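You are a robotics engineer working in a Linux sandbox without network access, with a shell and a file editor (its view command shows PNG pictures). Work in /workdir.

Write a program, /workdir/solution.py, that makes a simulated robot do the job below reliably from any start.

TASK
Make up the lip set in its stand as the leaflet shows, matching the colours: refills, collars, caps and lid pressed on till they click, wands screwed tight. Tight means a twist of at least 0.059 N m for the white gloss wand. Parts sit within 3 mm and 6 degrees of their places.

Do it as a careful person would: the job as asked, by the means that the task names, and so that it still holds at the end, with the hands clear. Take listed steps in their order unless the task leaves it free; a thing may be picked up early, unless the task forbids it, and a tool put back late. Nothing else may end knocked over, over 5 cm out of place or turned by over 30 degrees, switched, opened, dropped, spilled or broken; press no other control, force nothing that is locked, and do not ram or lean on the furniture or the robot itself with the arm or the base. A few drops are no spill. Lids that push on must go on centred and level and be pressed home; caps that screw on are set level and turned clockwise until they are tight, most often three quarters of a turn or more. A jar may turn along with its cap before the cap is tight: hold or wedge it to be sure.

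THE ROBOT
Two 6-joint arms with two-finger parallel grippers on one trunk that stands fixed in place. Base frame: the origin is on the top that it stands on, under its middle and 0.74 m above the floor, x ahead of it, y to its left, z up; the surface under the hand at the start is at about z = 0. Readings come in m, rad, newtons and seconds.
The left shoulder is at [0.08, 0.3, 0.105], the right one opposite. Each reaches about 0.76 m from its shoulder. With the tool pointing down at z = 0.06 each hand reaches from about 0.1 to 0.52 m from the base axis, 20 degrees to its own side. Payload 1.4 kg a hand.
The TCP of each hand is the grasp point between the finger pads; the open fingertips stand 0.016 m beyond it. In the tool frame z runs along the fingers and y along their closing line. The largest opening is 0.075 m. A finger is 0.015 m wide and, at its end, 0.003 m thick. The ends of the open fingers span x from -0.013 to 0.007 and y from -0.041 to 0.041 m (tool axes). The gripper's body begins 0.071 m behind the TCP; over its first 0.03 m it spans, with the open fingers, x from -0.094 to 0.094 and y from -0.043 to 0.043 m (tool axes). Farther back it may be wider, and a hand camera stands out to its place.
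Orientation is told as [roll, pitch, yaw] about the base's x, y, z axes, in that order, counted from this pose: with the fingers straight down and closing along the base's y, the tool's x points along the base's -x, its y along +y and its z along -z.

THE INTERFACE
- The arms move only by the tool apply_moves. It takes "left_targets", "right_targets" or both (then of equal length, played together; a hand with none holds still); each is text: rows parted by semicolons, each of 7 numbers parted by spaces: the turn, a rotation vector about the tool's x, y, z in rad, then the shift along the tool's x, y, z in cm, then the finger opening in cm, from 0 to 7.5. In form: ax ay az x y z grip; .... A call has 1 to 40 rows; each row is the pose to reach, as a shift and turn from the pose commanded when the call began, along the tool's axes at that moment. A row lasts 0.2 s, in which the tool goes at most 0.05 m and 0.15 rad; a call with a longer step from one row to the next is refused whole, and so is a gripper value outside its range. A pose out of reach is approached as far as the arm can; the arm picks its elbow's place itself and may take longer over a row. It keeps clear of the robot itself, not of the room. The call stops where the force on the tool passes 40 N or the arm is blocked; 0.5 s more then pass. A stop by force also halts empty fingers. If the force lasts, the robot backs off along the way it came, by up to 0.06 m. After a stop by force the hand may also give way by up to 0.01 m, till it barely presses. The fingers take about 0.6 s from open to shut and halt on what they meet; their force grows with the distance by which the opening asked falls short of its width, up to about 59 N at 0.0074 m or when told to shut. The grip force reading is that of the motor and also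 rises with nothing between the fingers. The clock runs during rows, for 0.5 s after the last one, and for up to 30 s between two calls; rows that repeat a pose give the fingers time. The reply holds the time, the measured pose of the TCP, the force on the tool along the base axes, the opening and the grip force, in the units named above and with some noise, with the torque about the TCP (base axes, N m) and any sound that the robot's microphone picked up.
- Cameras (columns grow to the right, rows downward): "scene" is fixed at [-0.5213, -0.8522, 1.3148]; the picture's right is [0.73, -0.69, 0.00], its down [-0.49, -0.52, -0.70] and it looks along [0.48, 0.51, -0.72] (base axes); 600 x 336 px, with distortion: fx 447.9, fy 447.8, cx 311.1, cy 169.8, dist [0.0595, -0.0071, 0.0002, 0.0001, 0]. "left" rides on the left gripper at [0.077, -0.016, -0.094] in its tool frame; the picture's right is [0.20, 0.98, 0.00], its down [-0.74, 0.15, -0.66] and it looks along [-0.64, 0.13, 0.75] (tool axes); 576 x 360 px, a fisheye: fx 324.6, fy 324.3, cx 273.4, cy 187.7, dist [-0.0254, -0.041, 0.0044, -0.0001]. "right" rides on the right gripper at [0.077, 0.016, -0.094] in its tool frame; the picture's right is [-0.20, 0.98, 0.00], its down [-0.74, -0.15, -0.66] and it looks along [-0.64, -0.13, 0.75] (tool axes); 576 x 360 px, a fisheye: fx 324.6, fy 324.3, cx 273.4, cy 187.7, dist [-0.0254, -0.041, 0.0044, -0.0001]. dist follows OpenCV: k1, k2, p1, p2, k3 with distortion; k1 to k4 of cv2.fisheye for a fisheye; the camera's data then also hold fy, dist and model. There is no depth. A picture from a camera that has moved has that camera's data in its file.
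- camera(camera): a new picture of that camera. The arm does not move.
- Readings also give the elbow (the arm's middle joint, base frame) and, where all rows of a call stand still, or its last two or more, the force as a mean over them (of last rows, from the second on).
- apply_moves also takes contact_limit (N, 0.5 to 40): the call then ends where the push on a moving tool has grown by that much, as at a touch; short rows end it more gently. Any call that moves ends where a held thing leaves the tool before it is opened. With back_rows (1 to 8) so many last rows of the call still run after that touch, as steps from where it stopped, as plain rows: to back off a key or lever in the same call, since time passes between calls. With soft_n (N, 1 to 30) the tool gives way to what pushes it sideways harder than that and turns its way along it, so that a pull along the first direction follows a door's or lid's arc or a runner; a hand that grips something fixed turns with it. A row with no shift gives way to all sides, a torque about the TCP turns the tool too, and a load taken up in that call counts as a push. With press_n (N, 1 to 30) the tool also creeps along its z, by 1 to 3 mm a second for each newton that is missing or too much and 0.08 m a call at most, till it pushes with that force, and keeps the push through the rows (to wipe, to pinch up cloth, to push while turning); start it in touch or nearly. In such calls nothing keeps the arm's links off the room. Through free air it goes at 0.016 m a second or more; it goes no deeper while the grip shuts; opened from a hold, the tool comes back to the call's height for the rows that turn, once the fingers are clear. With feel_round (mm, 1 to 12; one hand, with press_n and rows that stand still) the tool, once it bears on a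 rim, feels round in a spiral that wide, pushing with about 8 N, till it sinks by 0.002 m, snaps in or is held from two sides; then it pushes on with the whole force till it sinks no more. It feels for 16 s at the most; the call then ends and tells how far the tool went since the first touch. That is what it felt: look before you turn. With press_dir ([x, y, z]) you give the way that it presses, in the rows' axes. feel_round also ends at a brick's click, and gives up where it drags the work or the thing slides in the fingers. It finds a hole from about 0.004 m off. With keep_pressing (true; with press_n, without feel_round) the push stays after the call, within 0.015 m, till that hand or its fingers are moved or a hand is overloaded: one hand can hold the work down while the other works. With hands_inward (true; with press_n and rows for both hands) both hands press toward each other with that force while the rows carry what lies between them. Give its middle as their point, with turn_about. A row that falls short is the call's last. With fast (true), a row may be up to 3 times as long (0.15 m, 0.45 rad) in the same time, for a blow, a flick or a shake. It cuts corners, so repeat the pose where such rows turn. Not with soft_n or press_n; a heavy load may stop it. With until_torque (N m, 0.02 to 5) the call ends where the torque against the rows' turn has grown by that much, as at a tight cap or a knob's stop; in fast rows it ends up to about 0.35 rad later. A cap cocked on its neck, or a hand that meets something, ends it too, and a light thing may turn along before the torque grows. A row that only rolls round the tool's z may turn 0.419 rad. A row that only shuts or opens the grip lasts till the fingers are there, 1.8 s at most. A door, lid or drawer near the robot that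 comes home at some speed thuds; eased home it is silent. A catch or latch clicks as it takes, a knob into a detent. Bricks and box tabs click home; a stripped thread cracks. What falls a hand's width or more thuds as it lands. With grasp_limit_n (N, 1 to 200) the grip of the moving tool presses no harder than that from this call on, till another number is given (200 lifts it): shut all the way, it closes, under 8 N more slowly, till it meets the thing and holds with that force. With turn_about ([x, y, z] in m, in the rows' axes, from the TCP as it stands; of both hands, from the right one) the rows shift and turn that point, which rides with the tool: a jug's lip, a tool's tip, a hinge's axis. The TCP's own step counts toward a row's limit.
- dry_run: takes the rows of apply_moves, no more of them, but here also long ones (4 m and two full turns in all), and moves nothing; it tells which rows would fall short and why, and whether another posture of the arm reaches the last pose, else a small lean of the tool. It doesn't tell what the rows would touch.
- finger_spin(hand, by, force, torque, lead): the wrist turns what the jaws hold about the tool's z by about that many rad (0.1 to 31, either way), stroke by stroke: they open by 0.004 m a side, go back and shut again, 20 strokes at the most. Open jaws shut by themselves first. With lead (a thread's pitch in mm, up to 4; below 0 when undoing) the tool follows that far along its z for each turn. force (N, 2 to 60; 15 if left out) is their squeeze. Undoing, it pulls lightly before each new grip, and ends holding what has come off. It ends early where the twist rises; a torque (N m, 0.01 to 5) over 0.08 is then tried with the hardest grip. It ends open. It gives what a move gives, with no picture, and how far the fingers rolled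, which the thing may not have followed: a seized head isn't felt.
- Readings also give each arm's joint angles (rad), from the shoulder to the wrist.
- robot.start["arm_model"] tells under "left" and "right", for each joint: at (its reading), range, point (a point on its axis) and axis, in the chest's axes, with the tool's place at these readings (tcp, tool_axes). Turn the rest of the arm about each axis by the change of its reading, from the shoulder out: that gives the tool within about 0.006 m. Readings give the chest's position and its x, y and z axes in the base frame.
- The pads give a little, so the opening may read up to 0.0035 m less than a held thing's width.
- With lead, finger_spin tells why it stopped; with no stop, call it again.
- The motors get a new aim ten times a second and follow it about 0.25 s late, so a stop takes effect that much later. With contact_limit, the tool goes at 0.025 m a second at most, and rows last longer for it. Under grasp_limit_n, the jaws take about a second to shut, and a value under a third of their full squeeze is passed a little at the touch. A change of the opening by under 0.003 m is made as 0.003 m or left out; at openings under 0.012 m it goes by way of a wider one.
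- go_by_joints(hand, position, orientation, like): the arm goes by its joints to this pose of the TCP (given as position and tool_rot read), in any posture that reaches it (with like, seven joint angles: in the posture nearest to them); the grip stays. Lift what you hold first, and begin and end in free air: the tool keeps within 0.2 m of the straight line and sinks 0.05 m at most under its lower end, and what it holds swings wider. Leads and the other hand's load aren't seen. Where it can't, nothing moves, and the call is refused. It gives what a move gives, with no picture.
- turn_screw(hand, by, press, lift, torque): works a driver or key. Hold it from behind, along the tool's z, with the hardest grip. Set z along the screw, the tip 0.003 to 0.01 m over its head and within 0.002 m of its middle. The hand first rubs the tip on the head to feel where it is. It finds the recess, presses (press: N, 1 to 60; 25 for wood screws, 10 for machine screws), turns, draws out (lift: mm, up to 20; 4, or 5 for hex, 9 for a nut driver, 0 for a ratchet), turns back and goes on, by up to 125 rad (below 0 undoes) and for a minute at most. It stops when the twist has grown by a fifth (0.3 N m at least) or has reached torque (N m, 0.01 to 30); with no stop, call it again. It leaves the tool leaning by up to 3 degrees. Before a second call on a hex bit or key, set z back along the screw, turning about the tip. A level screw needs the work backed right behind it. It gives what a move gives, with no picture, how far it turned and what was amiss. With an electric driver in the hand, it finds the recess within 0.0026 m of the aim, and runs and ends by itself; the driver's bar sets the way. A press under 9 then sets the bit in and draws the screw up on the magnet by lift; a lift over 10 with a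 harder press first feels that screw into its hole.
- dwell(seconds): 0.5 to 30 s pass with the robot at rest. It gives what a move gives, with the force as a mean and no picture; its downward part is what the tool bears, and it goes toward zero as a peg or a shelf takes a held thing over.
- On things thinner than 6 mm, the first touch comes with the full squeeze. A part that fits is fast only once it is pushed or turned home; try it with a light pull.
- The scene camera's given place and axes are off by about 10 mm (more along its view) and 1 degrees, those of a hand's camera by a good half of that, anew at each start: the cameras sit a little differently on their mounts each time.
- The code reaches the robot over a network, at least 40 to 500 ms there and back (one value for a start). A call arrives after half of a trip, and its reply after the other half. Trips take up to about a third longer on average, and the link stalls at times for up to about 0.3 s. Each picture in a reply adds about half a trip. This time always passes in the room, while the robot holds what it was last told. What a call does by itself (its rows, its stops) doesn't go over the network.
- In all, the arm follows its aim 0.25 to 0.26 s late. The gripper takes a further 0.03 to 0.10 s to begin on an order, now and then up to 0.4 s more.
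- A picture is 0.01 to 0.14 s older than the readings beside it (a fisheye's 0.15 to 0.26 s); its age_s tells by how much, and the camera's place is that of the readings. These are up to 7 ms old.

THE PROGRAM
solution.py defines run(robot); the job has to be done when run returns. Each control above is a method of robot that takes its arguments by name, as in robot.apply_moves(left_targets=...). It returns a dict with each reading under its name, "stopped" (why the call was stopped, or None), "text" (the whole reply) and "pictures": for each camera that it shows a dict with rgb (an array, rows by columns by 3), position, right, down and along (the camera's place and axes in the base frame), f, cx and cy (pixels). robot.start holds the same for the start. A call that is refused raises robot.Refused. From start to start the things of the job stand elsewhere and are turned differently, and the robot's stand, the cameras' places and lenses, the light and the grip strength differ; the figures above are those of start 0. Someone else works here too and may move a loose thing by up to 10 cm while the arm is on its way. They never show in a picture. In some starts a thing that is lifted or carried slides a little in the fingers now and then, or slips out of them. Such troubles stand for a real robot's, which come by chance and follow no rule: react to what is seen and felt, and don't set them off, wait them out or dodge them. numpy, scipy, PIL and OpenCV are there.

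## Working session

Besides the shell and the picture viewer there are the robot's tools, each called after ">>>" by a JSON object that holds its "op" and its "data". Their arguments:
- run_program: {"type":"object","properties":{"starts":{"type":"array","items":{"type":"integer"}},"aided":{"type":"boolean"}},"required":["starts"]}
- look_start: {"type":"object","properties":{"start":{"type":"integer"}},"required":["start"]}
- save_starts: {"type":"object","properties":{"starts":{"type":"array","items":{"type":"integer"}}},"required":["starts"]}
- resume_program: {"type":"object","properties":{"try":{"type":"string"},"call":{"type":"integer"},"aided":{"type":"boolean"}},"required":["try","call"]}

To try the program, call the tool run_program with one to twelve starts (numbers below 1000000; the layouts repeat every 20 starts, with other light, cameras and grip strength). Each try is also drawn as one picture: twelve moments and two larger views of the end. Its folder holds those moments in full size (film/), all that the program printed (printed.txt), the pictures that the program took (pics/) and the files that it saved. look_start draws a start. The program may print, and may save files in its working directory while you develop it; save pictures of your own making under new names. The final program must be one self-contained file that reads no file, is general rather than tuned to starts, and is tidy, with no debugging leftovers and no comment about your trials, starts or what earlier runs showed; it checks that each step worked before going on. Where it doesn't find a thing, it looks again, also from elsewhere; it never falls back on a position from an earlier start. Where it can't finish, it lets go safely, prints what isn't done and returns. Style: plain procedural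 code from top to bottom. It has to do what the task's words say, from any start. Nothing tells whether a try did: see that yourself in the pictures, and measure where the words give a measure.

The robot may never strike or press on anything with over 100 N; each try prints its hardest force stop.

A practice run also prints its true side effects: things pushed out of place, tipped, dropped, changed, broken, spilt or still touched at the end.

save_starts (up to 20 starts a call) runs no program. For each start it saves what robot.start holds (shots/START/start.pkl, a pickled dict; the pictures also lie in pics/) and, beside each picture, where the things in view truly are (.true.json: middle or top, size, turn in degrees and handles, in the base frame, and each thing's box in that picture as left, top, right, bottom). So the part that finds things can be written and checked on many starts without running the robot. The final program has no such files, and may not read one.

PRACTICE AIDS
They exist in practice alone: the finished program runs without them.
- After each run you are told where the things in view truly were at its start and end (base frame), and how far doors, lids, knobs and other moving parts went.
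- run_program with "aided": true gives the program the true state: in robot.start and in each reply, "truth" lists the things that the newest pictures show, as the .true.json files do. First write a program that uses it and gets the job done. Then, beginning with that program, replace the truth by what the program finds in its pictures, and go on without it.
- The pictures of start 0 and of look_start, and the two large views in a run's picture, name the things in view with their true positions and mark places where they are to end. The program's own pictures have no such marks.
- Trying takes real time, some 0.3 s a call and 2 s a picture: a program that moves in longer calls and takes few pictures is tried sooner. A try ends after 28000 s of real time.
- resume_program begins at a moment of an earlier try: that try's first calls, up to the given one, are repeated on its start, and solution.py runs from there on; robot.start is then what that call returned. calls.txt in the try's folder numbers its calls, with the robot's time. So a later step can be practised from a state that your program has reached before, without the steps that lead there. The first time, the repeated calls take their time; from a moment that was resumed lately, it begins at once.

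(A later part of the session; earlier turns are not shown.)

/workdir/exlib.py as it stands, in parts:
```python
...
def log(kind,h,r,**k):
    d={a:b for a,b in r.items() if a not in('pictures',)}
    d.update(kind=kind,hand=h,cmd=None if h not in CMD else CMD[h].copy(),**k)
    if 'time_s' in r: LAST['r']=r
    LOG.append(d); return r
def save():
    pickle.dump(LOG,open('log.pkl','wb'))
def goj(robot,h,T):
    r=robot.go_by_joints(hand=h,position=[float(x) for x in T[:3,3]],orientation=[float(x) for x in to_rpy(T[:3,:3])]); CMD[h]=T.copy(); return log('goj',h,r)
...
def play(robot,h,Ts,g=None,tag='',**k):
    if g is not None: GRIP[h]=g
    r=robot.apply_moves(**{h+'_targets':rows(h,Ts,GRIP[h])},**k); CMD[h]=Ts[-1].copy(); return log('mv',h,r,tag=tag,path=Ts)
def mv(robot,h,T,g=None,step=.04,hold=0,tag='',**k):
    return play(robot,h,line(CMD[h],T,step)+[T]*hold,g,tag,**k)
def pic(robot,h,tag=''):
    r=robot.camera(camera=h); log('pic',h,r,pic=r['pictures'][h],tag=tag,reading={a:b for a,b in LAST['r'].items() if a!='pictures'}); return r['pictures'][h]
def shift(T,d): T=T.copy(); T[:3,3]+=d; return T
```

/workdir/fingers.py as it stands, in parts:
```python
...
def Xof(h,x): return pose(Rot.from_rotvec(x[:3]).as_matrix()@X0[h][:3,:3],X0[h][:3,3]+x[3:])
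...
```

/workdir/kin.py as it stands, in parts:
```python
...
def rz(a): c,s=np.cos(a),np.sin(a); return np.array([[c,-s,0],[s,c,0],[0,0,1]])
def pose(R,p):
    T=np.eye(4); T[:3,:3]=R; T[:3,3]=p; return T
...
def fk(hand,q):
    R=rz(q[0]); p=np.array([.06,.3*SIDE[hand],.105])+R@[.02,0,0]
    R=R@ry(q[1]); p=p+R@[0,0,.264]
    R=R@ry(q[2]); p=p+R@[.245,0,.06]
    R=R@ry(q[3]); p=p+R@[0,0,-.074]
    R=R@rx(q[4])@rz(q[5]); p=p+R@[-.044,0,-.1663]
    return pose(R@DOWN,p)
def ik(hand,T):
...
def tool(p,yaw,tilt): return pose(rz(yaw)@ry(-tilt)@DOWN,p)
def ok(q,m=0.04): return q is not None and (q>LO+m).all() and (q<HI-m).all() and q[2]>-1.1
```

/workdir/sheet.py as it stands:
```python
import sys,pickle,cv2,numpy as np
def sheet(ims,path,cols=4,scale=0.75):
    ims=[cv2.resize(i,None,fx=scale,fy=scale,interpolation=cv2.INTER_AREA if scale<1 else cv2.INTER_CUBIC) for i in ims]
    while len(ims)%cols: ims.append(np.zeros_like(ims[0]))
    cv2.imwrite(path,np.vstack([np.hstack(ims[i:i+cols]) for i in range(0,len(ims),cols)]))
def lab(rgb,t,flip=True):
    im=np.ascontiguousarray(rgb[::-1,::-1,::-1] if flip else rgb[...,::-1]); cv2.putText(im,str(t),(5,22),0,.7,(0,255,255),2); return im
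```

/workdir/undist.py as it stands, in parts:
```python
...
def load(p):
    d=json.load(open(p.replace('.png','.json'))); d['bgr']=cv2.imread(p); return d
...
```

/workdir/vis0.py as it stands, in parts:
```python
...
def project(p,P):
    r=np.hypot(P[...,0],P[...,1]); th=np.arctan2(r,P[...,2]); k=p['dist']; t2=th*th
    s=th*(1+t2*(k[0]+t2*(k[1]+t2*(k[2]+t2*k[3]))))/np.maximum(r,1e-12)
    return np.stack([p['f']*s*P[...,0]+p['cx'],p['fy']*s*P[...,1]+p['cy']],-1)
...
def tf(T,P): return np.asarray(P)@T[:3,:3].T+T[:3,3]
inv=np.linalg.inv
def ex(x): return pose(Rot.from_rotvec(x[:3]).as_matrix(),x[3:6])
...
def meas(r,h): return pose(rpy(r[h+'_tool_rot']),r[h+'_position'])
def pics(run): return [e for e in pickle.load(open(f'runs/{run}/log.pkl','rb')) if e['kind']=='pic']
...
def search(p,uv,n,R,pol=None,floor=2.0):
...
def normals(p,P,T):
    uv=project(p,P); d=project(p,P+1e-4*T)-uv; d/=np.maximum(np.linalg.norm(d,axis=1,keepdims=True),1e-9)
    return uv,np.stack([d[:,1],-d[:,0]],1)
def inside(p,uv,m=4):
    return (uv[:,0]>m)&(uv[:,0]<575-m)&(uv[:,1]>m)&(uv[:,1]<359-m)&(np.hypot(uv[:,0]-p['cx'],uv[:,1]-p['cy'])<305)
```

View /workdir/v/a.png

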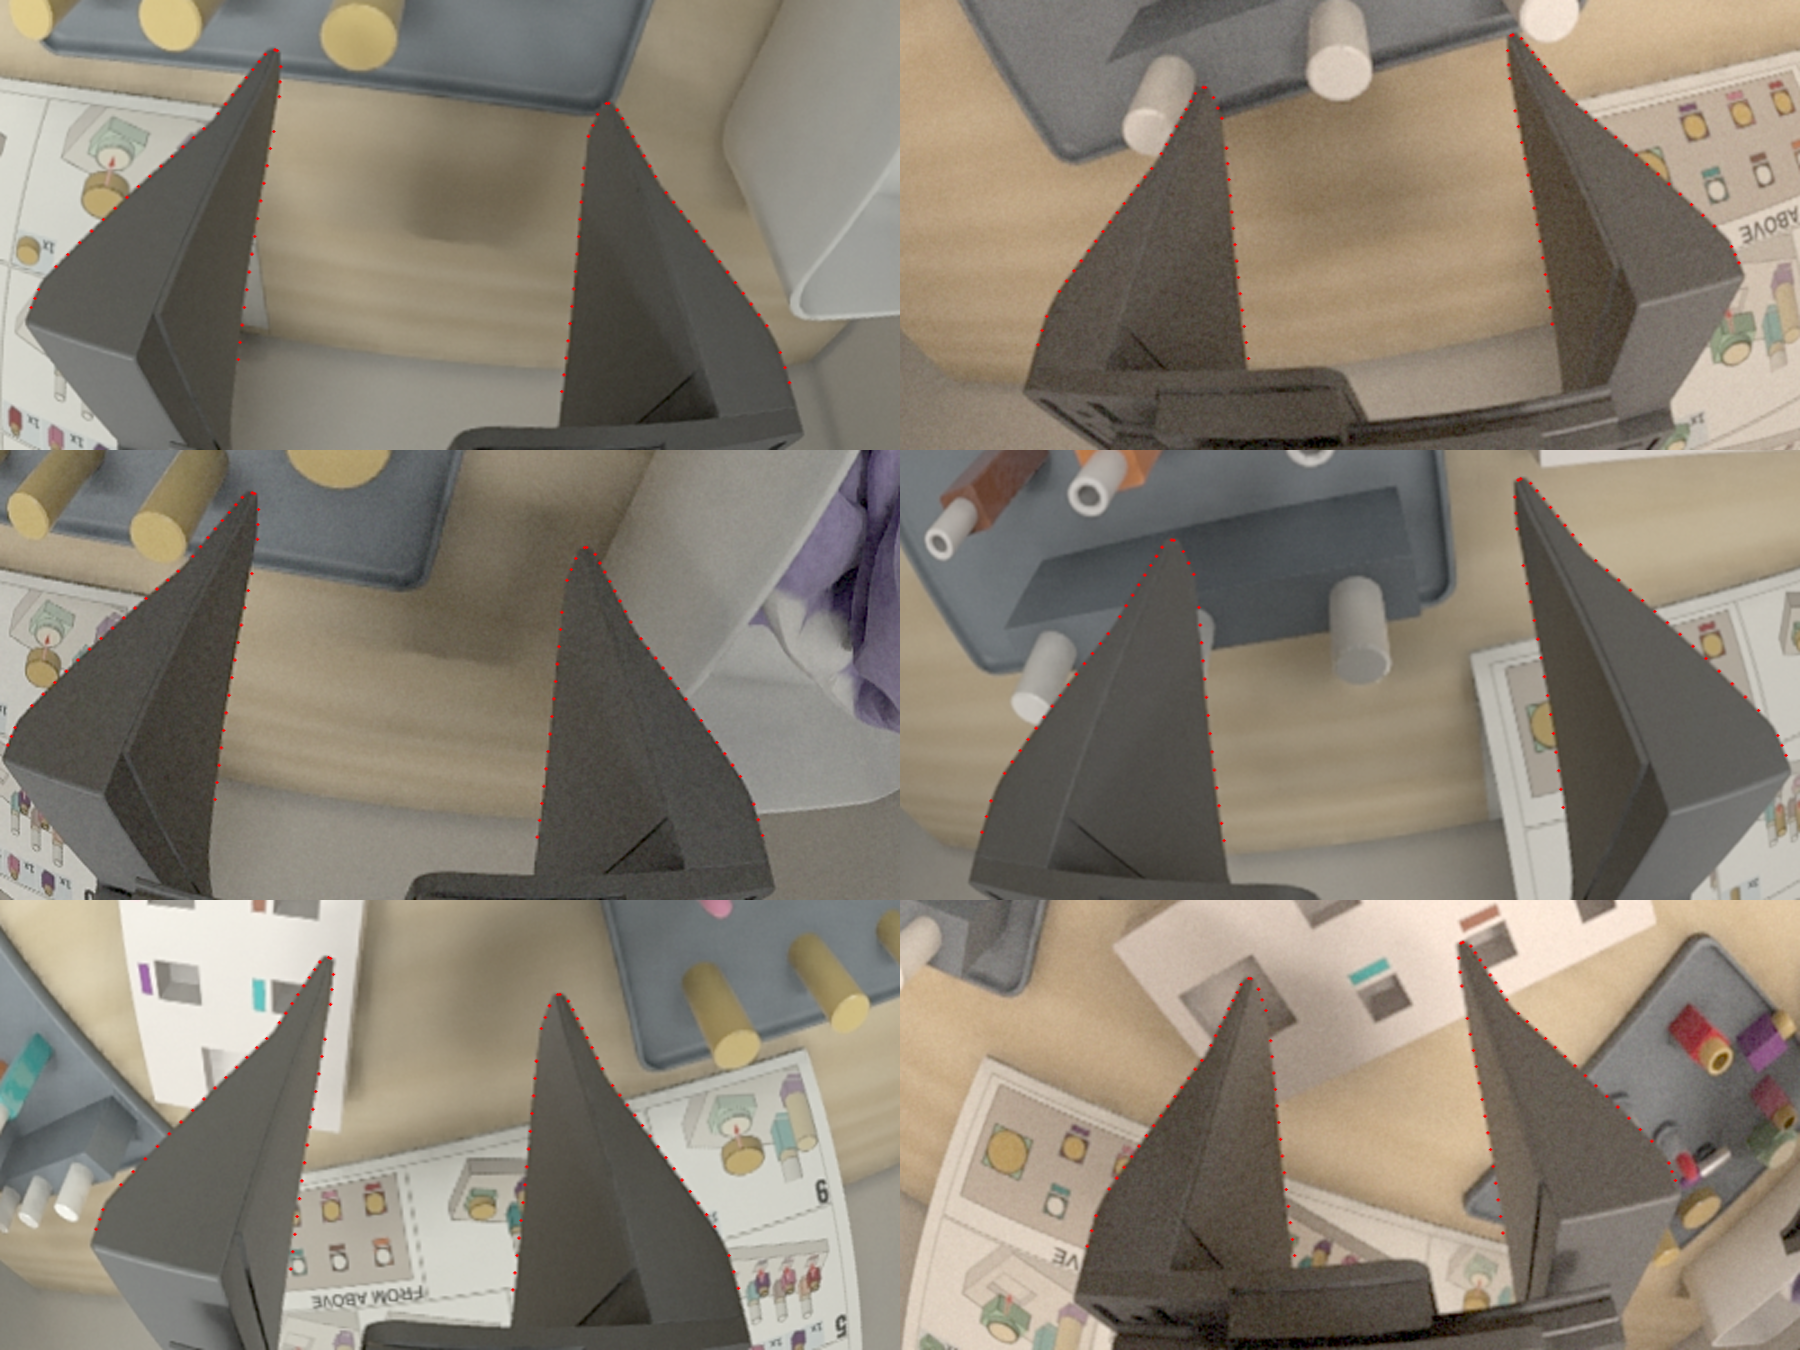

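```bash
cd /workdir; cat >> vis0.py <<'E'
def topview(p,C,S,z,ext=(.13,.08),res=.0002):
    x,y=np.meshgrid(np.arange(-ext[0],ext[0],res),np.arange(ext[1],-ext[1],-res))
    uv=project(p,tf(inv(C)@S,np.stack([x,y,np.full_like(x,z)],-1))).astype(np.float32)
    return cv2.remap(p['rgb'][...,::-1].copy(),uv[...,0],uv[...,1],cv2.INTER_CUBIC)
E
python3 - <<'E'
from vis0 import *
from fingers import Xof
V,C=pickle.load(open('fingers.pkl','rb'))
P=pics('005_start0'); S=pose(rz(np.radians(-30)),[.313,-.052,0]); ims=[]
for i in [47,7,49,15]:
    e=P[i]; h=e['hand']; im=topview(e['pic'],meas(e['reading'],h)@Xof(h,C[int(h=='right')]),S,.03,(.15,.09),.0004)
    cv2.rectangle(im,(100,88),(650,362),(0,0,255)); ims.append(im)
cv2.imwrite('v/a.png',np.vstack([np.hstack(ims[:2]),np.hstack(ims[2:])]))
E
```

```text
(no output)
```

View /workdir/v/a.png

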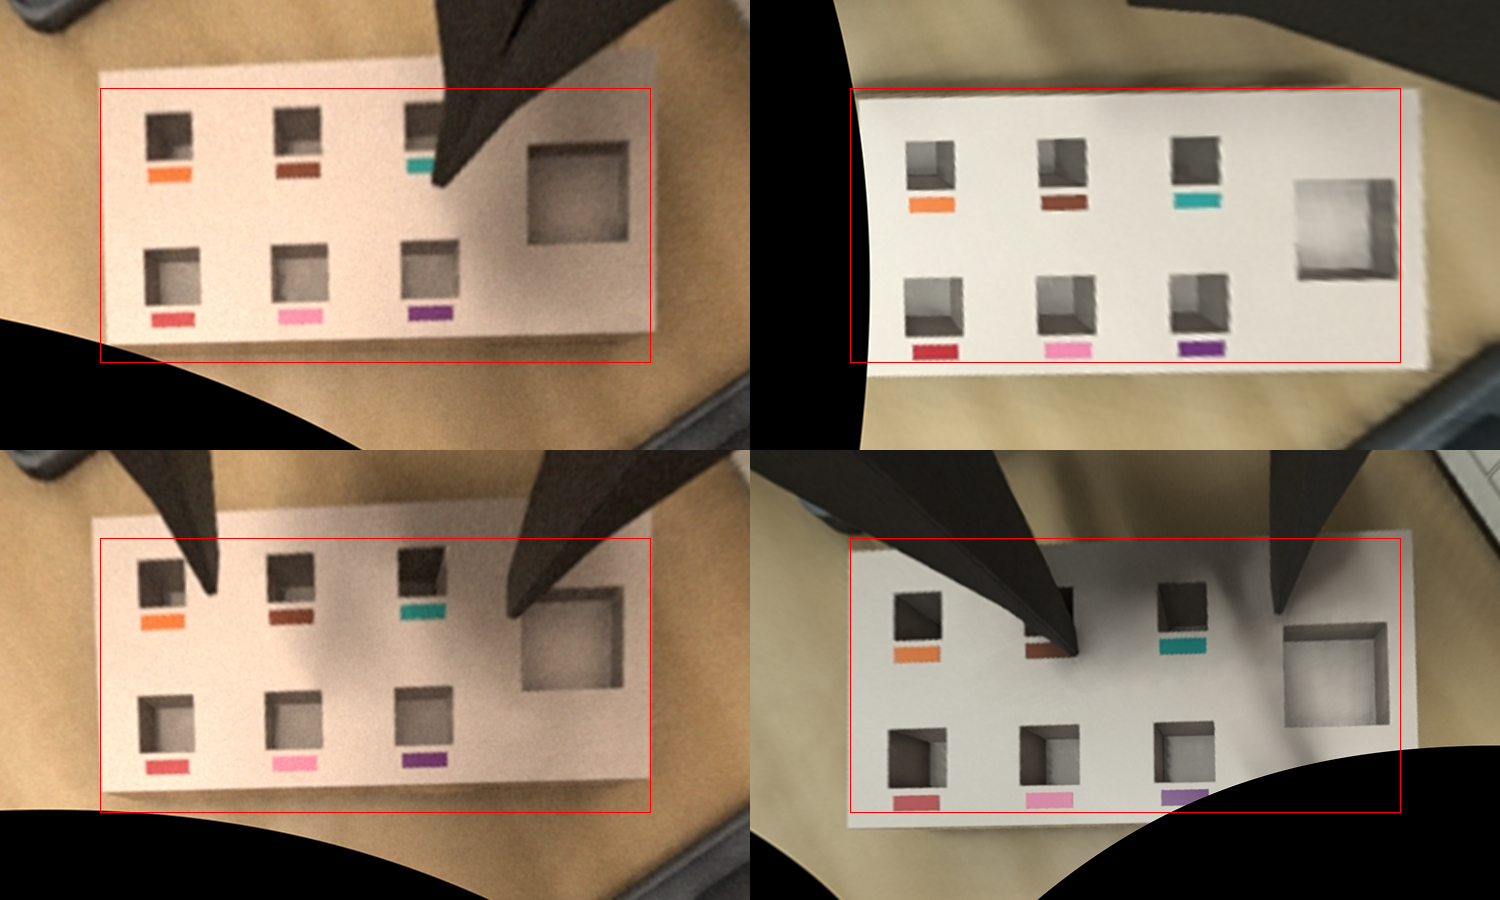

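```bash
cd /workdir; cat >> vis0.py <<'E'
from scipy.spatial import ConvexHull
def hull(P):
    e=np.unique(np.round(ConvexHull(P).equations,7),axis=0); return e
def blocked(planes,eye,P,margin):
    a=planes[:,:3]@eye+planes[:,3]-margin; b=(P-eye)@planes[:,:3].T
    with np.errstate(divide='ignore',invalid='ignore'): t=-a/b
    lo=np.where(b<0,t,-np.inf).max(1); hi=np.where(b>=0,t,np.inf).min(1)
    return (lo<hi)&(lo<1)&(hi>0)
def finger_hulls(gap):
    out=[]
    for s in(-1,1):
        for W in([[.005,0,.0162],[.0056,.0024,.015],[-.010,0,.015],[-.010,.0024,.015],[.0056,0,-.0126],[.0056,.0072,-.0126],[-.030,0,-.0126],[-.030,.004,-.0126]],
                 [[.0056,0,-.0126],[.0056,.0072,-.0126],[-.030,0,-.0126],[-.030,.004,-.0126],[.0056,0,-.075],[.0056,.025,-.054],[.0056,.025,-.075],[-.07,0,-.068],[-.07,.02,-.068]]):
            W=np.array(W); W[:,1]=s*(gap/2+W[:,1]); out.append(hull(W))
    out.append(hull([[x,y,z] for x in(-.09,.012) for y in(-.06,.06) for z in(-.062,-.2)]))
    return out
def unfingered(X,gap,Pc,m=.0012):
    P=tf(X,Pc); return ~np.any([blocked(H,X[:3,3],P,m) for H in finger_hulls(gap)],0)
def gn(res,x,S,nrob,scale,iters=4):
    from scipy.optimize._numdiff import approx_derivative,group_columns
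    grp=group_columns(S)
    for it in range(iters):
        r=res(x); J=approx_derivative(res,x,sparsity=(S,grp),abs_step=1e-3,method='2-point').tocsr(); w=np.ones(len(r)); w[:nrob]=1/(1+(r[:nrob]/scale)**2)
        H=(J.T@J.multiply(w[:,None])).toarray(); x=x-np.linalg.solve(H,J.T@(w*r))
    return x,H
E
cat > standba.py <<'E'
from vis0 import *
from fingers import Xof
from scipy.sparse import lil_matrix
np.set_printoptions(precision=2,suppress=True,linewidth=170)
V,CF=pickle.load(open('fingers.pkl','rb'))
RE=[[0,0,220,110]]+[[x,27,19.3,19.3] for x in(-84,-32,20)]+[[x,-27,23.3,23.3] for x in(-84,-32,20)]+[[79,0,40,40]]+[[x,11.5,18,6] for x in(-84,-32,20)]+[[x,-44.5,18,6] for x in(-84,-32,20)]
RE=np.array(RE,float)
NS=[(30,15)]+[(5,5)]*6+[(9,9)]+[(4,1)]*6
def pts(G):
    P=[];T=[];I=[]
    for k,((x,y,w,h),(nx,ny)) in enumerate(zip(G*1e-3,NS)):
        c=np.array([[-1,-1],[1,-1],[1,1],[-1,1],[-1,-1]])*[w/2,h/2]+[x,y]
        for j in range(4):
            n=(nx,ny)[j%2]; t=(np.arange(n)[:,None]+1)/(n+1); P.append(c[j]+(c[j+1]-c[j])*t); T.append(np.tile((c[j+1]-c[j])/np.linalg.norm(c[j+1]-c[j]),(n,1))); I+=[k]*n
    P=np.vstack(P);T=np.vstack(T)
    return np.c_[P,np.full(len(P),.03)],np.c_[T,np.zeros(len(P))],np.array(I)
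def coarse(p,C,P,T,vis,rng=.02):
    g=cv2.GaussianBlur(p['rgb'].astype(np.float32),(0,0),1.5)[...,2]; best=(-1e9,)
    d=np.stack(np.meshgrid(np.arange(-rng,rng,.001),np.arange(-rng,rng,.001),[0]),-1).reshape(-1,3)
    for a in np.radians([-3,-1.5,0,1.5,3]):
      for dz in(-.008,-.004,0,.004,.008):
        A=pose(rz(a),[0,0,dz]); Ti=inv(C)@A; _,n=normals(p,tf(Ti,P[vis]),T[vis]@Ti[:3,:3].T); n=n.astype(np.float32)
        uv=project(p,tf(Ti,P[vis][None]+d[:,None])).astype(np.float32)
        f=lambda m:cv2.remap(g,m[...,0],m[...,1],cv2.INTER_LINEAR,borderMode=cv2.BORDER_REPLICATE)
        sc=np.sqrt(abs(f(uv+1.5*n)-f(uv-1.5*n))).mean(1)
        if sc.max()>best[0]: best=(sc.max(),inv(A@pose(np.eye(3),d[sc.argmax()]))@C)
    return best[1]
if __name__=='__main__':
    S0=pose(rz(np.radians(-30)),[.313,-.052,0]); PP=pics('005_start0')
    ids=[1,2,3,4,5,6,7,8,9,10,11,12,13,14,15,16,17,18]+list(range(42,59))
    obs=[]; P,T,I=pts(RE)
    for i in ids:
        e=PP[i]; h=e['hand']; X=Xof(h,CF[int(h=='right')]); C=inv(S0)@meas(e['reading'],h)@X; p=e['pic']; g=e['reading'][h+'_finger_gap']
        vis=unfingered(X,g,tf(inv(C),P),.003)&inside(p,project(p,tf(inv(C),P)),15)
        obs.append([e,X,g,coarse(p,C,P,T,vis)])
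    G=RE.copy(); ng=G.size
    for R in [6,4,3,2,2,1.5]:
        M=[];P,T,I=pts(G)
        for e,X,g,C in obs:
            p=e['pic']; Ti=inv(C); Pc=tf(Ti,P); uv,n=normals(p,Pc,T@Ti[:3,:3].T); d,w=search(p,uv,n,R); w=np.clip(w/15,0,1)*inside(p,uv)*unfingered(X,g,Pc)
            M.append((uv+n*d[:,None],n,w))
        def res(x,parts=False):
            G=x[:ng].reshape(-1,4); P=pts(G)[0]; r=[]
            for (e,X,g,C),(m,n,w),c in zip(obs,M,x[ng:].reshape(-1,6)*1e-3): r.append(((project(e['pic'],tf(inv(C@ex(c)),P))-m)*n).sum(1)*w)
            if parts: return r
            return np.r_[np.concatenate(r)/.3,((G-RE)/np.r_[.001,[3]*13][:,None]).ravel(),x[ng:]/20]
        x=np.r_[G.ravel(),np.zeros(6*len(obs))]; n=len(P); N=len(res(x)); S=lil_matrix((N,len(x))); S[:N-6*len(obs),:ng]=1
        for k in range(len(obs)): S[k*n:k*n+n,ng+6*k:ng+6*k+6]=1
        for k in range(6*len(obs)): S[N-6*len(obs)+k,ng+k]=1
        x,H=gn(res,x,S,n*len(obs),R*.8,3); r=np.array(res(x,True)); G=x[:ng].reshape(-1,4)
        for o,c in zip(obs,x[ng:].reshape(-1,6)*1e-3): o[3]=o[3]@ex(c)
        print(R,np.median(abs(r[r!=0])))
    print(G)
    out=[]
    for i,(e,X,g,C),rr in zip(ids,obs,r):
        h=e['hand']; Tt=S0@C@inv(X); Tm=meas(e['reading'],h); 
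        print(i,h,(rr!=0).sum(),'%.2f'%np.median(abs(rr[rr!=0])),'dp',(Tt[:3,3]-Tm[:3,3])*1e3,'dR',np.degrees(Rot.from_matrix(Tt[:3,:3]@Tm[:3,:3].T).as_rotvec()),'dq',(ik(h,Tt)-ik(h,Tm))*1e3,ik(h,Tm))
        out.append((i,h,Tt,Tm))
    pickle.dump(out,open('standba.pkl','wb'))
E
time python3 standba.py
```

```text
6 0.1406471444603734
4 0.11454028126484081
3 0.11138598038757053
2 0.10910491172513241
2 0.1101032819279287
1.5 0.10815051274975696
[[ -0.    -0.   220.   110.  ]
 [-82.16  27.97  19.14  19.13]
 [-30.05  28.04  19.09  19.13]
 [ 22.09  28.    19.03  19.13]
 [-82.05 -28.14  23.2   23.17]
 [-30.01 -28.15  23.2   23.23]
 [ 22.04 -28.14  23.16  23.24]
 [ 80.05  -0.08  39.2   39.37]
 [-82.12  12.58  18.04   6.05]
 [-29.87  12.59  17.99   5.94]
 [ 22.28  12.58  17.96   5.95]
 [-82.04 -45.62  17.94   5.95]
 [-29.88 -44.22  18.13   8.92]
 [ 22.26 -45.58  17.99   5.95]]
1 left 117 0.07 dp [-2.66 -0.51  3.8 ] dR [ 0.81  0.15 -1.57] dq [-15.07   0.36 -15.06  22.04  12.17 -12.52] [-0.34  0.11  0.07 -0.19 -0.01  0.32]
2 left 234 0.11 dp [ 0.31  2.64 -1.15] dR [ 0.61  0.24 -1.2 ] dq [  1.28   4.17  -0.11   6.49   4.27 -22.33] [-0.78  0.44 -0.36 -0.11 -0.01  0.27]
3 left 234 0.11 dp [ 0.3   2.62 -1.12] dR [ 0.64  0.26 -1.2 ] dq [  1.21   4.97  -1.33   7.56   4.31 -22.32] [-0.78  0.44 -0.36 -0.11 -0.01  0.27]
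4 left 240 0.10 dp [ 0.28  2.64 -1.16] dR [ 0.61  0.28 -1.13] dq [  1.58   4.49  -0.48   6.99   3.78 -21.35] [-0.78  0.44 -0.36 -0.11 -0.01  0.26]
5 left 266 0.11 dp [ 0.22  2.71 -1.09] dR [ 0.66  0.29 -1.2 ] dq [  1.25   5.    -1.39   8.16   4.26 -22.35] [-0.78  0.44 -0.36 -0.11 -0.01  0.26]
6 left 280 0.10 dp [ 0.35  2.8  -1.19] dR [ 0.77  0.2  -1.21] dq [  0.57   5.37  -1.64   8.29   6.72 -21.91] [-0.78  0.44 -0.36 -0.11 -0.01  0.26]
7 left 290 0.11 dp [ 0.02  2.68 -1.07] dR [ 0.83  0.31 -1.16] dq [  0.13   6.86  -3.95  11.14   6.09 -20.5 ] [-0.77  0.44 -0.36 -0.12 -0.01  0.26]
8 left 234 0.11 dp [ 0.27  2.93 -1.22] dR [ 0.66  0.32 -1.11] dq [  2.11   4.71  -0.37   7.84   3.83 -21.54] [-0.78  0.44 -0.36 -0.11 -0.01  0.26]
9 left 241 0.11 dp [ 1.48  3.29 -1.82] dR [ 0.93  0.12 -1.17] dq [  2.32   8.75  -5.2   10.11   8.56 -22.97] [-0.86  0.59 -0.51 -0.11 -0.01  0.33]
10 left 253 0.14 dp [ 1.86  4.72 -2.21] dR [ 1.07  0.23 -1.24] dq [  4.99   8.74  -3.13  11.69   7.92 -26.69] [-0.92  0.61 -0.36 -0.27 -0.01  0.39]
11 left 195 0.15 dp [ 1.16  2.91 -2.76] dR [ 0.99  0.22 -1.28] dq [  1.25  16.36 -17.19  16.59   7.27 -23.74] [-0.88  0.9  -0.8  -0.13 -0.    0.37]
12 left 135 0.13 dp [ 1.87  4.99 -3.69] dR [ 1.29  0.27 -1.21] dq [  4.87  16.82 -16.75  19.15   6.93 -27.19] [-0.89  0.99 -1.01 -0.14  0.04  0.38]
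13 left 145 0.18 dp [ 1.99  5.08 -3.73] dR [ 1.18  0.28 -1.24] dq [  5.2   11.88  -6.    11.99   6.83 -27.67] [-0.89  0.99 -0.92 -0.16  0.04  0.28]
14 left 133 0.14 dp [ 2.32  6.18 -4.55] dR [ 1.38  0.34 -1.18] dq [  6.76  11.54  -2.67  12.59   6.79 -28.5 ] [-0.91  1.11 -1.18 -0.07  0.04  0.18]
15 left 251 0.11 dp [ 1.04  3.55 -4.38] dR [ 1.68  0.5  -0.98] dq [  3.38  23.11 -23.82  27.15  12.32 -21.18] [-0.83  0.55 -0.17 -0.45  0.05  2.02]
16 left 256 0.11 dp [ 0.89  4.71 -6.33] dR [ 2.43  0.4  -0.96] dq [  2.78  19.25  -5.66  13.79   9.   -25.84] [-1.08  0.45 -0.07 -0.63  0.54  1.22]
17 left 207 0.19 dp [ 0.11  4.19 -5.66] dR [ 2.38  0.48 -1.18] dq [  1.34  17.67  -8.1   14.92   7.51 -29.53] [-1.02  0.51 -0.07 -0.76  0.54  1.14]
18 left 219 0.09 dp [-1.5   2.08 -3.07] dR [ 1.65  0.05 -1.57] dq [ -6.74  15.37 -14.32  19.67  15.77 -22.73] [-0.85  0.51 -0.34 -0.29  0.06  1.21]
42 right 273 0.10 dp [ 0.57 -8.91 -0.09] dR [ 0.01  2.75 -0.78] dq [-33.84  14.5  -10.56  34.93  28.79  22.62] [ 0.7   0.46 -0.35 -0.05  0.06  0.09]
43 right 273 0.09 dp [ 0.56 -8.77 -0.07] dR [-0.1   2.82 -0.8 ] dq [-33.26  17.03 -13.93  37.8   28.18  21.76] [ 0.7   0.46 -0.35 -0.05  0.07  0.09]
44 right 275 0.09 dp [ 0.46 -8.95 -0.11] dR [-0.06  2.78 -0.79] dq [-33.46  15.17 -11.29  36.07  28.2   22.08] [ 0.7   0.46 -0.35 -0.05  0.07  0.09]
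45 right 280 0.09 dp [ 0.54 -8.75 -0.17] dR [-0.07  2.78 -0.78] dq [-33.15  16.1  -12.4   36.37  28.21  21.83] [ 0.7   0.46 -0.36 -0.05  0.07  0.09]
46 right 275 0.09 dp [ 0.46 -8.5  -0.11] dR [-0.15  2.92 -0.77] dq [-32.64  19.42 -16.86  40.21  28.66  21.58] [ 0.7   0.46 -0.35 -0.05  0.07  0.09]
47 right 276 0.09 dp [ 0.38 -8.63 -0.09] dR [-0.13  2.79 -0.77] dq [-32.35  16.76 -13.58  37.61  27.66  21.14] [ 0.7   0.46 -0.35 -0.05  0.07  0.09]
48 right 276 0.12 dp [-0.16 -8.2  -0.46] dR [-0.06  2.81 -0.78] dq [-31.03  15.41 -10.19  35.01  28.8   19.81] [ 0.7   0.46 -0.36 -0.05  0.06  0.09]
49 right 287 0.08 dp [  1.32 -10.52  -0.49] dR [-0.43  2.92 -1.03] dq [-35.85  15.5  -11.    39.01  28.38  20.41] [ 0.79  0.53 -0.36 -0.1   0.07  0.23]
50 right 235 0.10 dp [  2.05 -11.93  -1.57] dR [-0.85  3.   -0.88] dq [-37.92  17.44  -7.71  38.68  26.24  25.33] [ 0.85  0.53 -0.14 -0.32  0.07  0.2 ]
51 right 246 0.10 dp [ 0.62 -9.07 -0.84] dR [-0.2   2.88 -0.75] dq [-31.23  19.28 -17.41  40.14  28.86  20.56] [ 0.73  0.59 -0.23 -0.3   0.07  0.29]
52 right 269 0.10 dp [ 0.36 -7.58 -0.43] dR [ 0.27  2.82 -0.72] dq [-29.56  22.39 -25.68  42.31  30.75  19.75] [ 0.63  0.61 -0.25 -0.29  0.07  0.39]
53 right 204 0.11 dp [ 1.75 -8.88 -0.08] dR [-0.29  3.17 -0.86] dq [-34.19  27.27 -25.55  46.28  28.49  22.91] [ 0.7   0.56 -0.17 -0.28  0.07 -0.53]
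54 right 243 0.13 dp [  2.48 -12.68  -3.69] dR [-0.78  2.96 -1.03] dq [-41.3   16.46  -3.76  33.99  26.93  26.65] [ 0.87  0.48 -0.09 -0.31  0.07  1.02]
55 right 212 0.14 dp [ 0.15 -5.61  0.18] dR [-0.25  3.29 -0.59] dq [-25.99  31.95 -32.02  50.13  28.86  19.58] [ 0.66  0.46 -0.07 -0.28  0.07 -1.17]
56 right 271 0.14 dp [ -1.09 -11.04  -6.93] dR [-0.82  3.18  0.24] dq [-42.15  18.39   0.04  34.13  42.18  32.3 ] [ 0.74 -0.06  0.43 -0.81  0.02 -0.1 ]
57 right 243 0.15 dp [ -0.25 -11.97  -6.93] dR [-0.97  3.04  0.38] dq [-40.85  18.02  -2.68  36.42  41.82  33.05] [ 0.78  0.07  0.45 -0.98  0.02 -0.1 ]
58 right 274 0.09 dp [-0.93 -7.3   0.17] dR [-0.04  2.76 -0.64] dq [-27.53  14.06 -10.86  35.63  28.97  18.77] [ 0.71  0.46 -0.35 -0.05  0.06  0.06]
real	0m18.854s
user	0m17.403s
sys	0m3.027s
```

```bash
cd /workdir; python3 - <<'E'
s=open('exlib.py').read()
s=s.replace("CMD[h]=Ts[-1].copy(); return log('mv',h,r,tag=tag,path=Ts)","CMD[h]=meas(r,h) if r['stopped'] else Ts[-1].copy(); return log('mv',h,r,tag=tag,path=Ts)")
open('exlib.py','w').write(s)
E
cat > e3.py <<'E'
BAND=np.array([.007,.024,.017,.019,.014,.022])
def run(robot):
  try:
    def go(h,p,yaw,tilt,tag=''):
        for t in range(int(tilt),60):
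            T=tool(p,np.radians(yaw),np.radians(t))
            if ok(ik(h,T),.06): break
        if h not in CMD: goj(robot,h,T)
        mv(robot,h,T,hold=4); pic(robot,h,tag)
    h='left'
    for p,yaw,t in [([.3,.2,.14],0,0),([.3,.15,.12],-30,0),([.25,.2,.1],0,15),([.22,.2,.075],0,25),([.24,.29,.075],0,25),([.26,.29,.10],0,0),([.32,.29,.095],0,0),([.33,.2,.095],0,0),([.33,.2,.095],0,30),([.33,.29,.095],0,30),([.36,.24,.095],-60,0),([.3,.24,.095],-90,20),([.3,.24,.095],0,0),([.3,.26,.095],80,20),([.36,.26,.095],60,0),([.4,.26,.095],0,0),([.4,.2,.095],0,0),([.3,.3,.14],0,0)]:
        go(h,p,yaw,t,'trayL')
    h='right'
    go(h,[.3,-.25,.15],30,0,'trayR')
    go(h,[.3,-.08,.15],45,0,'stand')
    go(h,[.31,-.05,.09],45,0,'stand')
    qa=ik(h,CMD[h])
    for j in range(6):
        for d in [1,2,3,4,3,2,1,0,-1,-2,0]:
            q=qa.copy(); q[j]+=d*BAND[j]*(-1 if j in(1,2,3) else 1)*(1.2 if j==0 else .8)
            mv(robot,h,fk(h,q),tag='j%d'%j,hold=1); pic(robot,h,'j%d'%j)
    rng=np.random.default_rng(0)
    for k in range(12):
        q=ik(h,shift(fk(h,qa),[rng.uniform(-.003,.003),rng.uniform(-.003,.003),rng.uniform(0,.004)]))
        amp=np.repeat(np.linspace(1.7,.6,12)*(-1)**np.arange(12),1 if k<6 else 2)
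        play(robot,h,[fk(h,q+a*BAND) for a in amp]+[fk(h,q)],tag='dither'); pic(robot,h,'dither')
  finally: save()
E
cat kin.py exlib.py e3.py > solution.py
```

```text
(no output)
```

>>> {"op": "run_program", "data": {"starts": [0]}}

```text
start 0: the program crashed; ended at 167 s after 177 calls; force stops 0; side effects: none; picture: runs/006_start0/film.png
truly, at the start (base frame, m): stone lip set stand middle [0.313, -0.052, 0.015], turned -30.0 degrees; red lipstick case middle [0.275, 0.141, 0.026], turned 92.0 degrees; pink lipstick case middle [0.271, 0.265, 0.026], turned 92.0 degrees; purple lipstick case middle [0.273, 0.203, 0.026], turned 92.0 degrees; orange gloss tube middle [0.334, -0.303, 0.044], turned 95.0 degrees; brown gloss tube middle [0.339, -0.365, 0.044], turned 95.0 degrees; teal gloss tube middle [0.328, -0.241, 0.044], turned 95.0 degrees; green balm pot middle [0.294, 0.322, 0.02], turned 92.0 degrees; red lipstick refill middle [0.343, 0.205, 0.029], turned 92.0 degrees; gold lipstick cap middle [0.411, 0.269, 0.032], turned 92.0 degrees; pink lipstick refill middle [0.345, 0.143, 0.029], turned 92.0 degrees; gold lipstick cap middle [0.413, 0.207, 0.032], turned 92.0 degrees; purple lipstick refill middle [0.341, 0.267, 0.029], turned 92.0 degrees; gold lipstick cap middle [0.415, 0.145, 0.032], turned 92.0 degrees; gold gloss collar middle [0.259, -0.247, 0.01], turned 95.0 degrees; white gloss wand middle [0.4, -0.235, 0.05], turned 95.0 degrees
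truly, at the end (base frame, m): stone lip set stand middle [0.313, -0.052, 0.015], turned -30.0 degrees; red lipstick case middle [0.275, 0.141, 0.026], turned 92.0 degrees; pink lipstick case middle [0.271, 0.265, 0.026], turned 92.0 degrees; purple lipstick case middle [0.273, 0.203, 0.026], turned 92.0 degrees; orange gloss tube middle [0.334, -0.303, 0.044], turned 95.0 degrees; brown gloss tube middle [0.339, -0.365, 0.044], turned 95.0 degrees; teal gloss tube middle [0.328, -0.241, 0.044], turned 95.0 degrees; green balm pot middle [0.294, 0.322, 0.02], turned 92.0 degrees; red lipstick refill middle [0.343, 0.205, 0.029], turned 92.0 degrees; gold lipstick cap middle [0.411, 0.269, 0.032], turned 92.0 degrees; pink lipstick refill middle [0.345, 0.143, 0.029], turned 92.0 degrees; gold lipstick cap middle [0.413, 0.207, 0.032], turned 92.0 degrees; purple lipstick refill middle [0.341, 0.267, 0.029], turned 92.0 degrees; gold lipstick cap middle [0.415, 0.145, 0.032], turned 92.0 degrees; gold gloss collar middle [0.259, -0.247, 0.01], turned 95.0 degrees; white gloss wand middle [0.4, -0.235, 0.05], turned 95.0 degrees
Traceback (most recent call last):
  File "solution.py", line 91, in run
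    play(robot,h,[fk(h,q+a*BAND) for a in amp]+[fk(h,q)],tag='dither'); pic(robot,h,'dither')
    ~~~~^^^^^^^^^^^^^^^^^^^^^^^^^^^^^^^^^^^^^^^^^^^^^^^^^^^^^^^^^^^^^^
  File "solution.py", line 60, in play
    r=robot.apply_moves(**{h+'_targets':rows(h,Ts,GRIP[h])},**k); CMD[h]=meas(r,h) if r['stopped'] else Ts[-1].copy(); return log('mv',h,r,tag=tag,path=Ts)
Refused: row 2 steps farther than a row can; nothing moved
```

```bash
cd /workdir; cat > an3.py <<'E'
from standba import *
G=np.array([[0,0,220,110]]+[[x,28,19.2,19.2] for x in(-82,-30,22)]+[[x,-28,23.2,23.2] for x in(-82,-30,22)]+[[80,0,39.2,39.2]]+[[x,12.5,18,6] for x in(-82,-30,22)]+[[x,-45.5,18,6] for x in(-82,-30,22)],float)
P,T,I=pts(G)
def fit(p,X,g,C,sched=(4,3,2,1.5)):
    for R in sched:
        Ti=inv(C); Pc=tf(Ti,P); uv,n=normals(p,Pc,T@Ti[:3,:3].T); d,w=search(p,uv,n,R); w=np.clip(w/15,0,1)*inside(p,uv)*unfingered(X,g,Pc)
        J=np.stack([((project(p,tf(inv(C@ex(e*1e-5)),P))-uv)*n).sum(1)/1e-5 for e in np.eye(6)],1); x=np.zeros(6)
        for it in range(4):
            W=w**2/(1+((J@x-d)/(R*.25))**2); x=np.linalg.solve(J.T@(J*W[:,None])+np.eye(6)*100,J.T@(W*d))
        C=C@ex(x)
    return C
if __name__=='__main__':
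    S0=pose(rz(np.radians(-30)),[.313,-.052,0]); PP=pics('006_start0'); h='right'; X=Xof(h,CF[1]); C=None
    np.set_printoptions(precision=1)
    for e in PP[20:]:
        Tm=meas(e['reading'],h); p=e['pic']
        if C is None:
            C=inv(S0)@Tm@X; C=coarse(p,C,P,T,unfingered(X,.075,tf(inv(C),P),.003)&inside(p,project(p,tf(inv(C),P)),15)); first=None
        else: C=D@Tm@X
        C=fit(p,X,.075,C,(6,4,3,2,1.5)); D=C@inv(X)@inv(Tm); Tt=S0@C@inv(X)
        qc=ik(h,e['cmd']); qm=ik(h,Tm); qt=ik(h,Tt)
        if first is None: first=(qc,Tt[:3,3]-Tm[:3,3],qt-qm)
        j=int(e['tag'][1]) if e['tag'][0]=='j' else 0
        print(e['tag'],'cmd %6.1f read %6.1f true %6.1f'%tuple(1e3*(x-first[0])[j] for x in(qc,qm,qt-first[2])),'dq',(qt-qm-first[2])*1e3,'dp',(Tt[:3,3]-Tm[:3,3]-first[1])*1e3)
E
python3 an3.py
```

```text
stand cmd    0.0 read   -6.8 true   -6.8 dq [0. 0. 0. 0. 0. 0.] dp [0. 0. 0.]
j0 cmd    8.4 read   -2.4 true   -1.7 dq [ 0.7  0.5 -1.8  1.8 -1.4 -0.1] dp [0.  0.  0.3]
j0 cmd   16.8 read    7.4 true    7.6 dq [ 0.3 -1.  -0.1  0.5 -0.2 -0.1] dp [ 0.  -0.   0.4]
j0 cmd   25.2 read   13.6 true   13.6 dq [-0.1  0.3 -0.6  0.1 -0.5  0.2] dp [0.4 0.  0. ]
j0 cmd   33.6 read   22.4 true   22.7 dq [ 0.2 -0.  -0.1  0.  -0.9 -0.4] dp [ 0.4 -0.   0.1]
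j0 cmd   25.2 read   21.0 true   22.8 dq [ 1.9  1.6 -2.2  1.9 -0.9  0.1] dp [-0.   0.4  0. ]
j0 cmd   16.8 read   17.0 true   23.0 dq [ 6.  -0.2  0.1 -0.3 -1.2 -0. ] dp [-1.   1.4  0.1]
j0 cmd    8.4 read   15.1 true   22.4 dq [ 7.3  1.3 -2.4  1.6 -1.8  0.1] dp [-1.2  1.7  0.2]
j0 cmd   -0.0 read    4.6 true   12.2 dq [ 7.6 -1.  -0.3 -0.8 -1.  -0.2] dp [-1.4  2.   0.4]
j0 cmd   -8.4 read   -2.5 true    4.3 dq [ 6.8  1.8 -4.4  1.1 -0.3  0.1] dp [-1.   2.2  0.4]
j0 cmd  -16.8 read  -11.6 true   -3.7 dq [ 7.9  1.  -2.7 -0.5 -1.3 -1.8] dp [-1.3  2.4  0.3]
j0 cmd   -0.0 read   -6.6 true   -4.3 dq [ 2.3  0.4 -1.  -1.8 -0.5 -1.1] dp [-0.  1.  0.]
j1 cmd  -19.2 read  -15.9 true  -13.8 dq [ 1.6  2.1 -1.6 -0.7 -0.5 -0.4] dp [ 0.1  0.7 -0.4]
j1 cmd  -38.4 read  -17.7 true  -14.4 dq [ 0.8  3.3 -2.4  0.4  1.2  0.2] dp [ 0.   0.7 -0.6]
j1 cmd  -57.6 read  -27.2 true  -23.5 dq [ 1.4  3.8 -1.8  1.2  0.8  1.8] dp [-0.3  0.5 -0.9]
j1 cmd  -76.8 read  -42.7 true  -38.9 dq [ 1.7  3.7 -1.1  0.1  1.2  1.9] dp [-0.3  0.7 -1.2]
j1 cmd  -57.6 read  -43.8 true  -41.6 dq [ 1.9  2.2 -0.8  0.9  0.7  1.3] dp [-0.5  0.5 -0.7]
j1 cmd  -38.4 read  -43.3 true  -42.4 dq [ 1.9  0.9 -0.7  0.8  0.7 -0.4] dp [-0.5  0.6 -0.3]
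j1 cmd  -19.2 read  -39.2 true  -40.6 dq [ 1.6 -1.4  1.  -1.5  0.8  1.1] dp [-0.3  0.6  0. ]
j1 cmd    0.0 read  -15.9 true  -15.1 dq [ 0.6  0.8 -1.4 -0.1  1.1  1. ] dp [0.  0.5 0. ]
j1 cmd   19.2 read   -1.5 true    1.1 dq [ 1.6  2.6 -5.2  1.8 -1.6 -0.5] dp [0.4 0.8 0.4]
j1 cmd   38.4 read   16.6 true   19.2 dq [ 1.4  2.6 -5.3  2.  -1.2 -0. ] dp [0.3 0.7 0.6]
j1 cmd    0.0 read   13.8 true   19.0 dq [ 1.2  5.2 -5.1  1.1 -1.3  0.2] dp [ 0.5  0.7 -0.4]
j2 cmd  -13.6 read   -3.0 true   -6.0 dq [ 1.7  3.5 -3.  -1.5 -1.6 -0.3] dp [ 0.5  0.9 -0.4]
j2 cmd  -27.2 read   -6.8 true  -11.6 dq [ 0.6  5.8 -4.8  1.   0.5  0.7] dp [ 0.4  0.7 -0.7]
j2 cmd  -40.8 read  -22.9 true  -24.1 dq [ 1.5  2.6 -1.1 -1.   0.8  1.2] dp [-0.   0.6 -0.6]
j2 cmd  -54.4 read  -42.4 true  -42.9 dq [ 2.   2.6 -0.5 -0.4  0.5 -0.2] dp [-0.2  0.4 -1. ]
j2 cmd  -40.8 read  -43.2 true  -43.7 dq [ 1.7  2.6 -0.5 -0.6  0.7 -0. ] dp [-0.2  0.4 -1. ]
j2 cmd  -27.2 read  -39.2 true  -40.9 dq [ 2.9  2.5 -1.7 -0.6 -0.4  1.1] dp [-0.1  0.8 -0.7]
j2 cmd  -13.6 read  -34.3 true  -36.6 dq [ 2.3  3.  -2.3 -0.1 -1.  -0.9] dp [ 0.1  0.6 -0.6]
j2 cmd    0.0 read  -13.3 true  -16.4 dq [ 2.5  2.7 -3.1  0.  -0.7  1.3] dp [ 0.1  0.9 -0.1]
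j2 cmd   13.6 read   -1.6 true   -4.9 dq [ 1.5  3.5 -3.3  0.2 -1.  -0. ] dp [ 0.2  0.7 -0.2]
j2 cmd   27.2 read    9.8 true    6.1 dq [ 1.3  3.9 -3.8  0.3 -1.3  0.4] dp [ 0.3  0.8 -0.1]
j2 cmd    0.0 read    9.6 true    6.3 dq [ 1.9  3.8 -3.3 -0.4  0.5 -0.3] dp [-0.   1.2 -0.2]
j3 cmd  -15.2 read   -5.1 true   -4.0 dq [ 2.4  3.2 -2.7  1.1 -1.   1.1] dp [-0.2  0.7 -0.2]
j3 cmd  -30.4 read  -12.6 true  -12.1 dq [ 1.1  3.  -2.6  0.4 -0.   0.4] dp [ 0.1  0.5 -0.3]
j3 cmd  -45.6 read  -27.4 true  -28.3 dq [ 1.8  1.1  0.4 -0.9 -0.4 -0.3] dp [-0.3  0.3 -0.5]
j3 cmd  -60.8 read  -40.3 true  -38.5 dq [ 0.6  3.7 -3.   1.9  1.1  1.3] dp [ 0.   0.1 -0.7]
j3 cmd  -45.6 read  -41.9 true  -38.5 dq [ 0.8  5.  -4.6  3.3  0.8  1.2] dp [ 0.1  0.1 -0.7]
j3 cmd  -30.4 read  -37.0 true  -38.9 dq [ 0.8  3.1 -2.1 -2.   0.3  1.3] dp [ 0.6  0.5 -0.8]
j3 cmd  -15.2 read  -27.9 true  -27.9 dq [ 1.7  4.2 -4.2  0.  -0.4  0.4] dp [ 0.4  0.8 -0.5]
j3 cmd    0.0 read   -3.5 true   -6.6 dq [ 1.9  3.3 -2.5 -3.1 -1.3 -0. ] dp [ 0.6  1.2 -0.5]
j3 cmd   15.2 read    8.9 true    5.2 dq [ 2.8  1.7 -1.3 -3.7 -1.5 -1.3] dp [ 0.2  1.4 -0.1]
j3 cmd   30.4 read   18.4 true   14.7 dq [ 2.9  3.4 -2.7 -3.7 -0.1 -0.9] dp [ 0.2  1.9 -0.3]
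j3 cmd    0.0 read   16.2 true   15.5 dq [ 1.6  2.7 -1.9 -0.7  0.3  0.6] dp [-0.1  0.9 -0.1]
j4 cmd   11.2 read   11.8 true    9.1 dq [ 1.9  5.1 -5.8  2.7 -2.8  0.5] dp [0.3 0.7 0. ]
j4 cmd   22.4 read   13.8 true    9.5 dq [ 1.8  3.2 -3.1 -0.1 -4.3 -0.3] dp [ 0.5  0.5 -0. ]
j4 cmd   33.6 read   17.8 true   12.8 dq [ 1.9  2.1 -1.4 -0.7 -4.9 -0.4] dp [ 0.4  0.3 -0.1]
j4 cmd   44.8 read   30.8 true   26.7 dq [ 1.2  3.7 -3.6  1.7 -4.1  0.6] dp [0.5 0.2 0. ]
j4 cmd   33.6 read   29.8 true   27.1 dq [ 1.5  2.6 -2.   0.5 -2.7  0.5] dp [0.2 0.4 0. ]
j4 cmd   22.4 read   27.9 true   26.5 dq [ 0.9  3.1 -2.7  1.3 -1.3  1.8] dp [ 0.3  0.3 -0. ]
j4 cmd   11.2 read   23.8 true   22.9 dq [ 1.8  1.8 -1.9 -1.4 -0.9 -0.2] dp [0.2 1.  0.1]
j4 cmd   -0.0 read   16.9 true   17.3 dq [ 2.3  1.5 -0.5 -2.6  0.4  1.3] dp [-0.1  1.2 -0.2]
j4 cmd  -11.2 read    1.8 true    1.2 dq [ 2.4  2.2 -1.9 -1.2 -0.6 -1.1] dp [-0.1  1.1 -0.1]
j4 cmd  -22.4 read  -11.2 true  -11.5 dq [ 1.2  3.8 -4.2  0.2 -0.3 -1.5] dp [ 0.2  0.9 -0.2]
j4 cmd   -0.0 read   -9.1 true  -11.5 dq [ 1.2  3.6 -3.9 -0.  -2.3  0.6] dp [ 0.5  0.6 -0.2]
j5 cmd   17.6 read    8.7 true    7.5 dq [ 2.1  2.8 -2.7 -0.9 -4.4 -1.2] dp [ 0.4  0.6 -0.2]
j5 cmd   35.2 read   21.6 true   18.8 dq [ 2.1  2.7 -2.5 -0.6 -4.1 -2.8] dp [ 0.3  0.5 -0.2]
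j5 cmd   52.8 read   39.8 true   38.8 dq [ 1.   3.2 -2.6 -1.  -3.3 -1. ] dp [ 0.6  0.4 -0.4]
j5 cmd   70.4 read   55.5 true   55.5 dq [ 0.7  3.4 -2.9 -0.4 -3.   0. ] dp [ 0.6  0.3 -0.4]
j5 cmd   52.8 read   57.0 true   57.2 dq [ 1.3  5.1 -5.4  2.1 -2.9  0.2] dp [ 0.5  0.4 -0.3]
j5 cmd   35.2 read   51.7 true   52.3 dq [ 1.1  2.6 -1.8 -1.2 -3.1  0.6] dp [ 0.5  0.3 -0.4]
j5 cmd   17.6 read   34.0 true   33.9 dq [ 2.7  2.4 -2.2 -0.6 -3.5 -0.1] dp [ 0.1  0.6 -0.2]
j5 cmd    0.0 read   20.1 true   19.3 dq [ 2.9  2.  -1.9 -0.6 -3.9 -0.7] dp [ 0.   0.6 -0.1]
j5 cmd  -17.6 read   -1.7 true   -1.9 dq [ 4.1  4.1 -4.3  2.1 -4.  -0.2] dp [-0.3  0.8 -0.2]
j5 cmd  -35.2 read  -15.6 true  -15.8 dq [ 4.4  2.7 -2.6  0.6 -4.5 -0.2] dp [-0.3  0.8 -0.1]
j5 cmd    0.0 read  -11.7 true  -14.2 dq [ 4.6  2.4 -2.1  0.1 -4.9 -2.4] dp [-0.4  0.9 -0.1]
```

```bash
cd /workdir; python3 - <<'E'
from vis0 import *
from sheet import *
P=pics('006_start0'); Q=pics('005_start0')
g=lambda r:(255*(r/255.)**.7).astype(np.uint8)
sheet([lab(g(P[i]['pic']['rgb']),i) for i in (3,4,6,8,9,13)],'v/a.png',2,1.55)
sheet([lab(g(Q[i]['pic']['rgb']),i) for i in (36,38,39,40)],'v/b.png',2,1.55)
E
```

```text
(no output)
```

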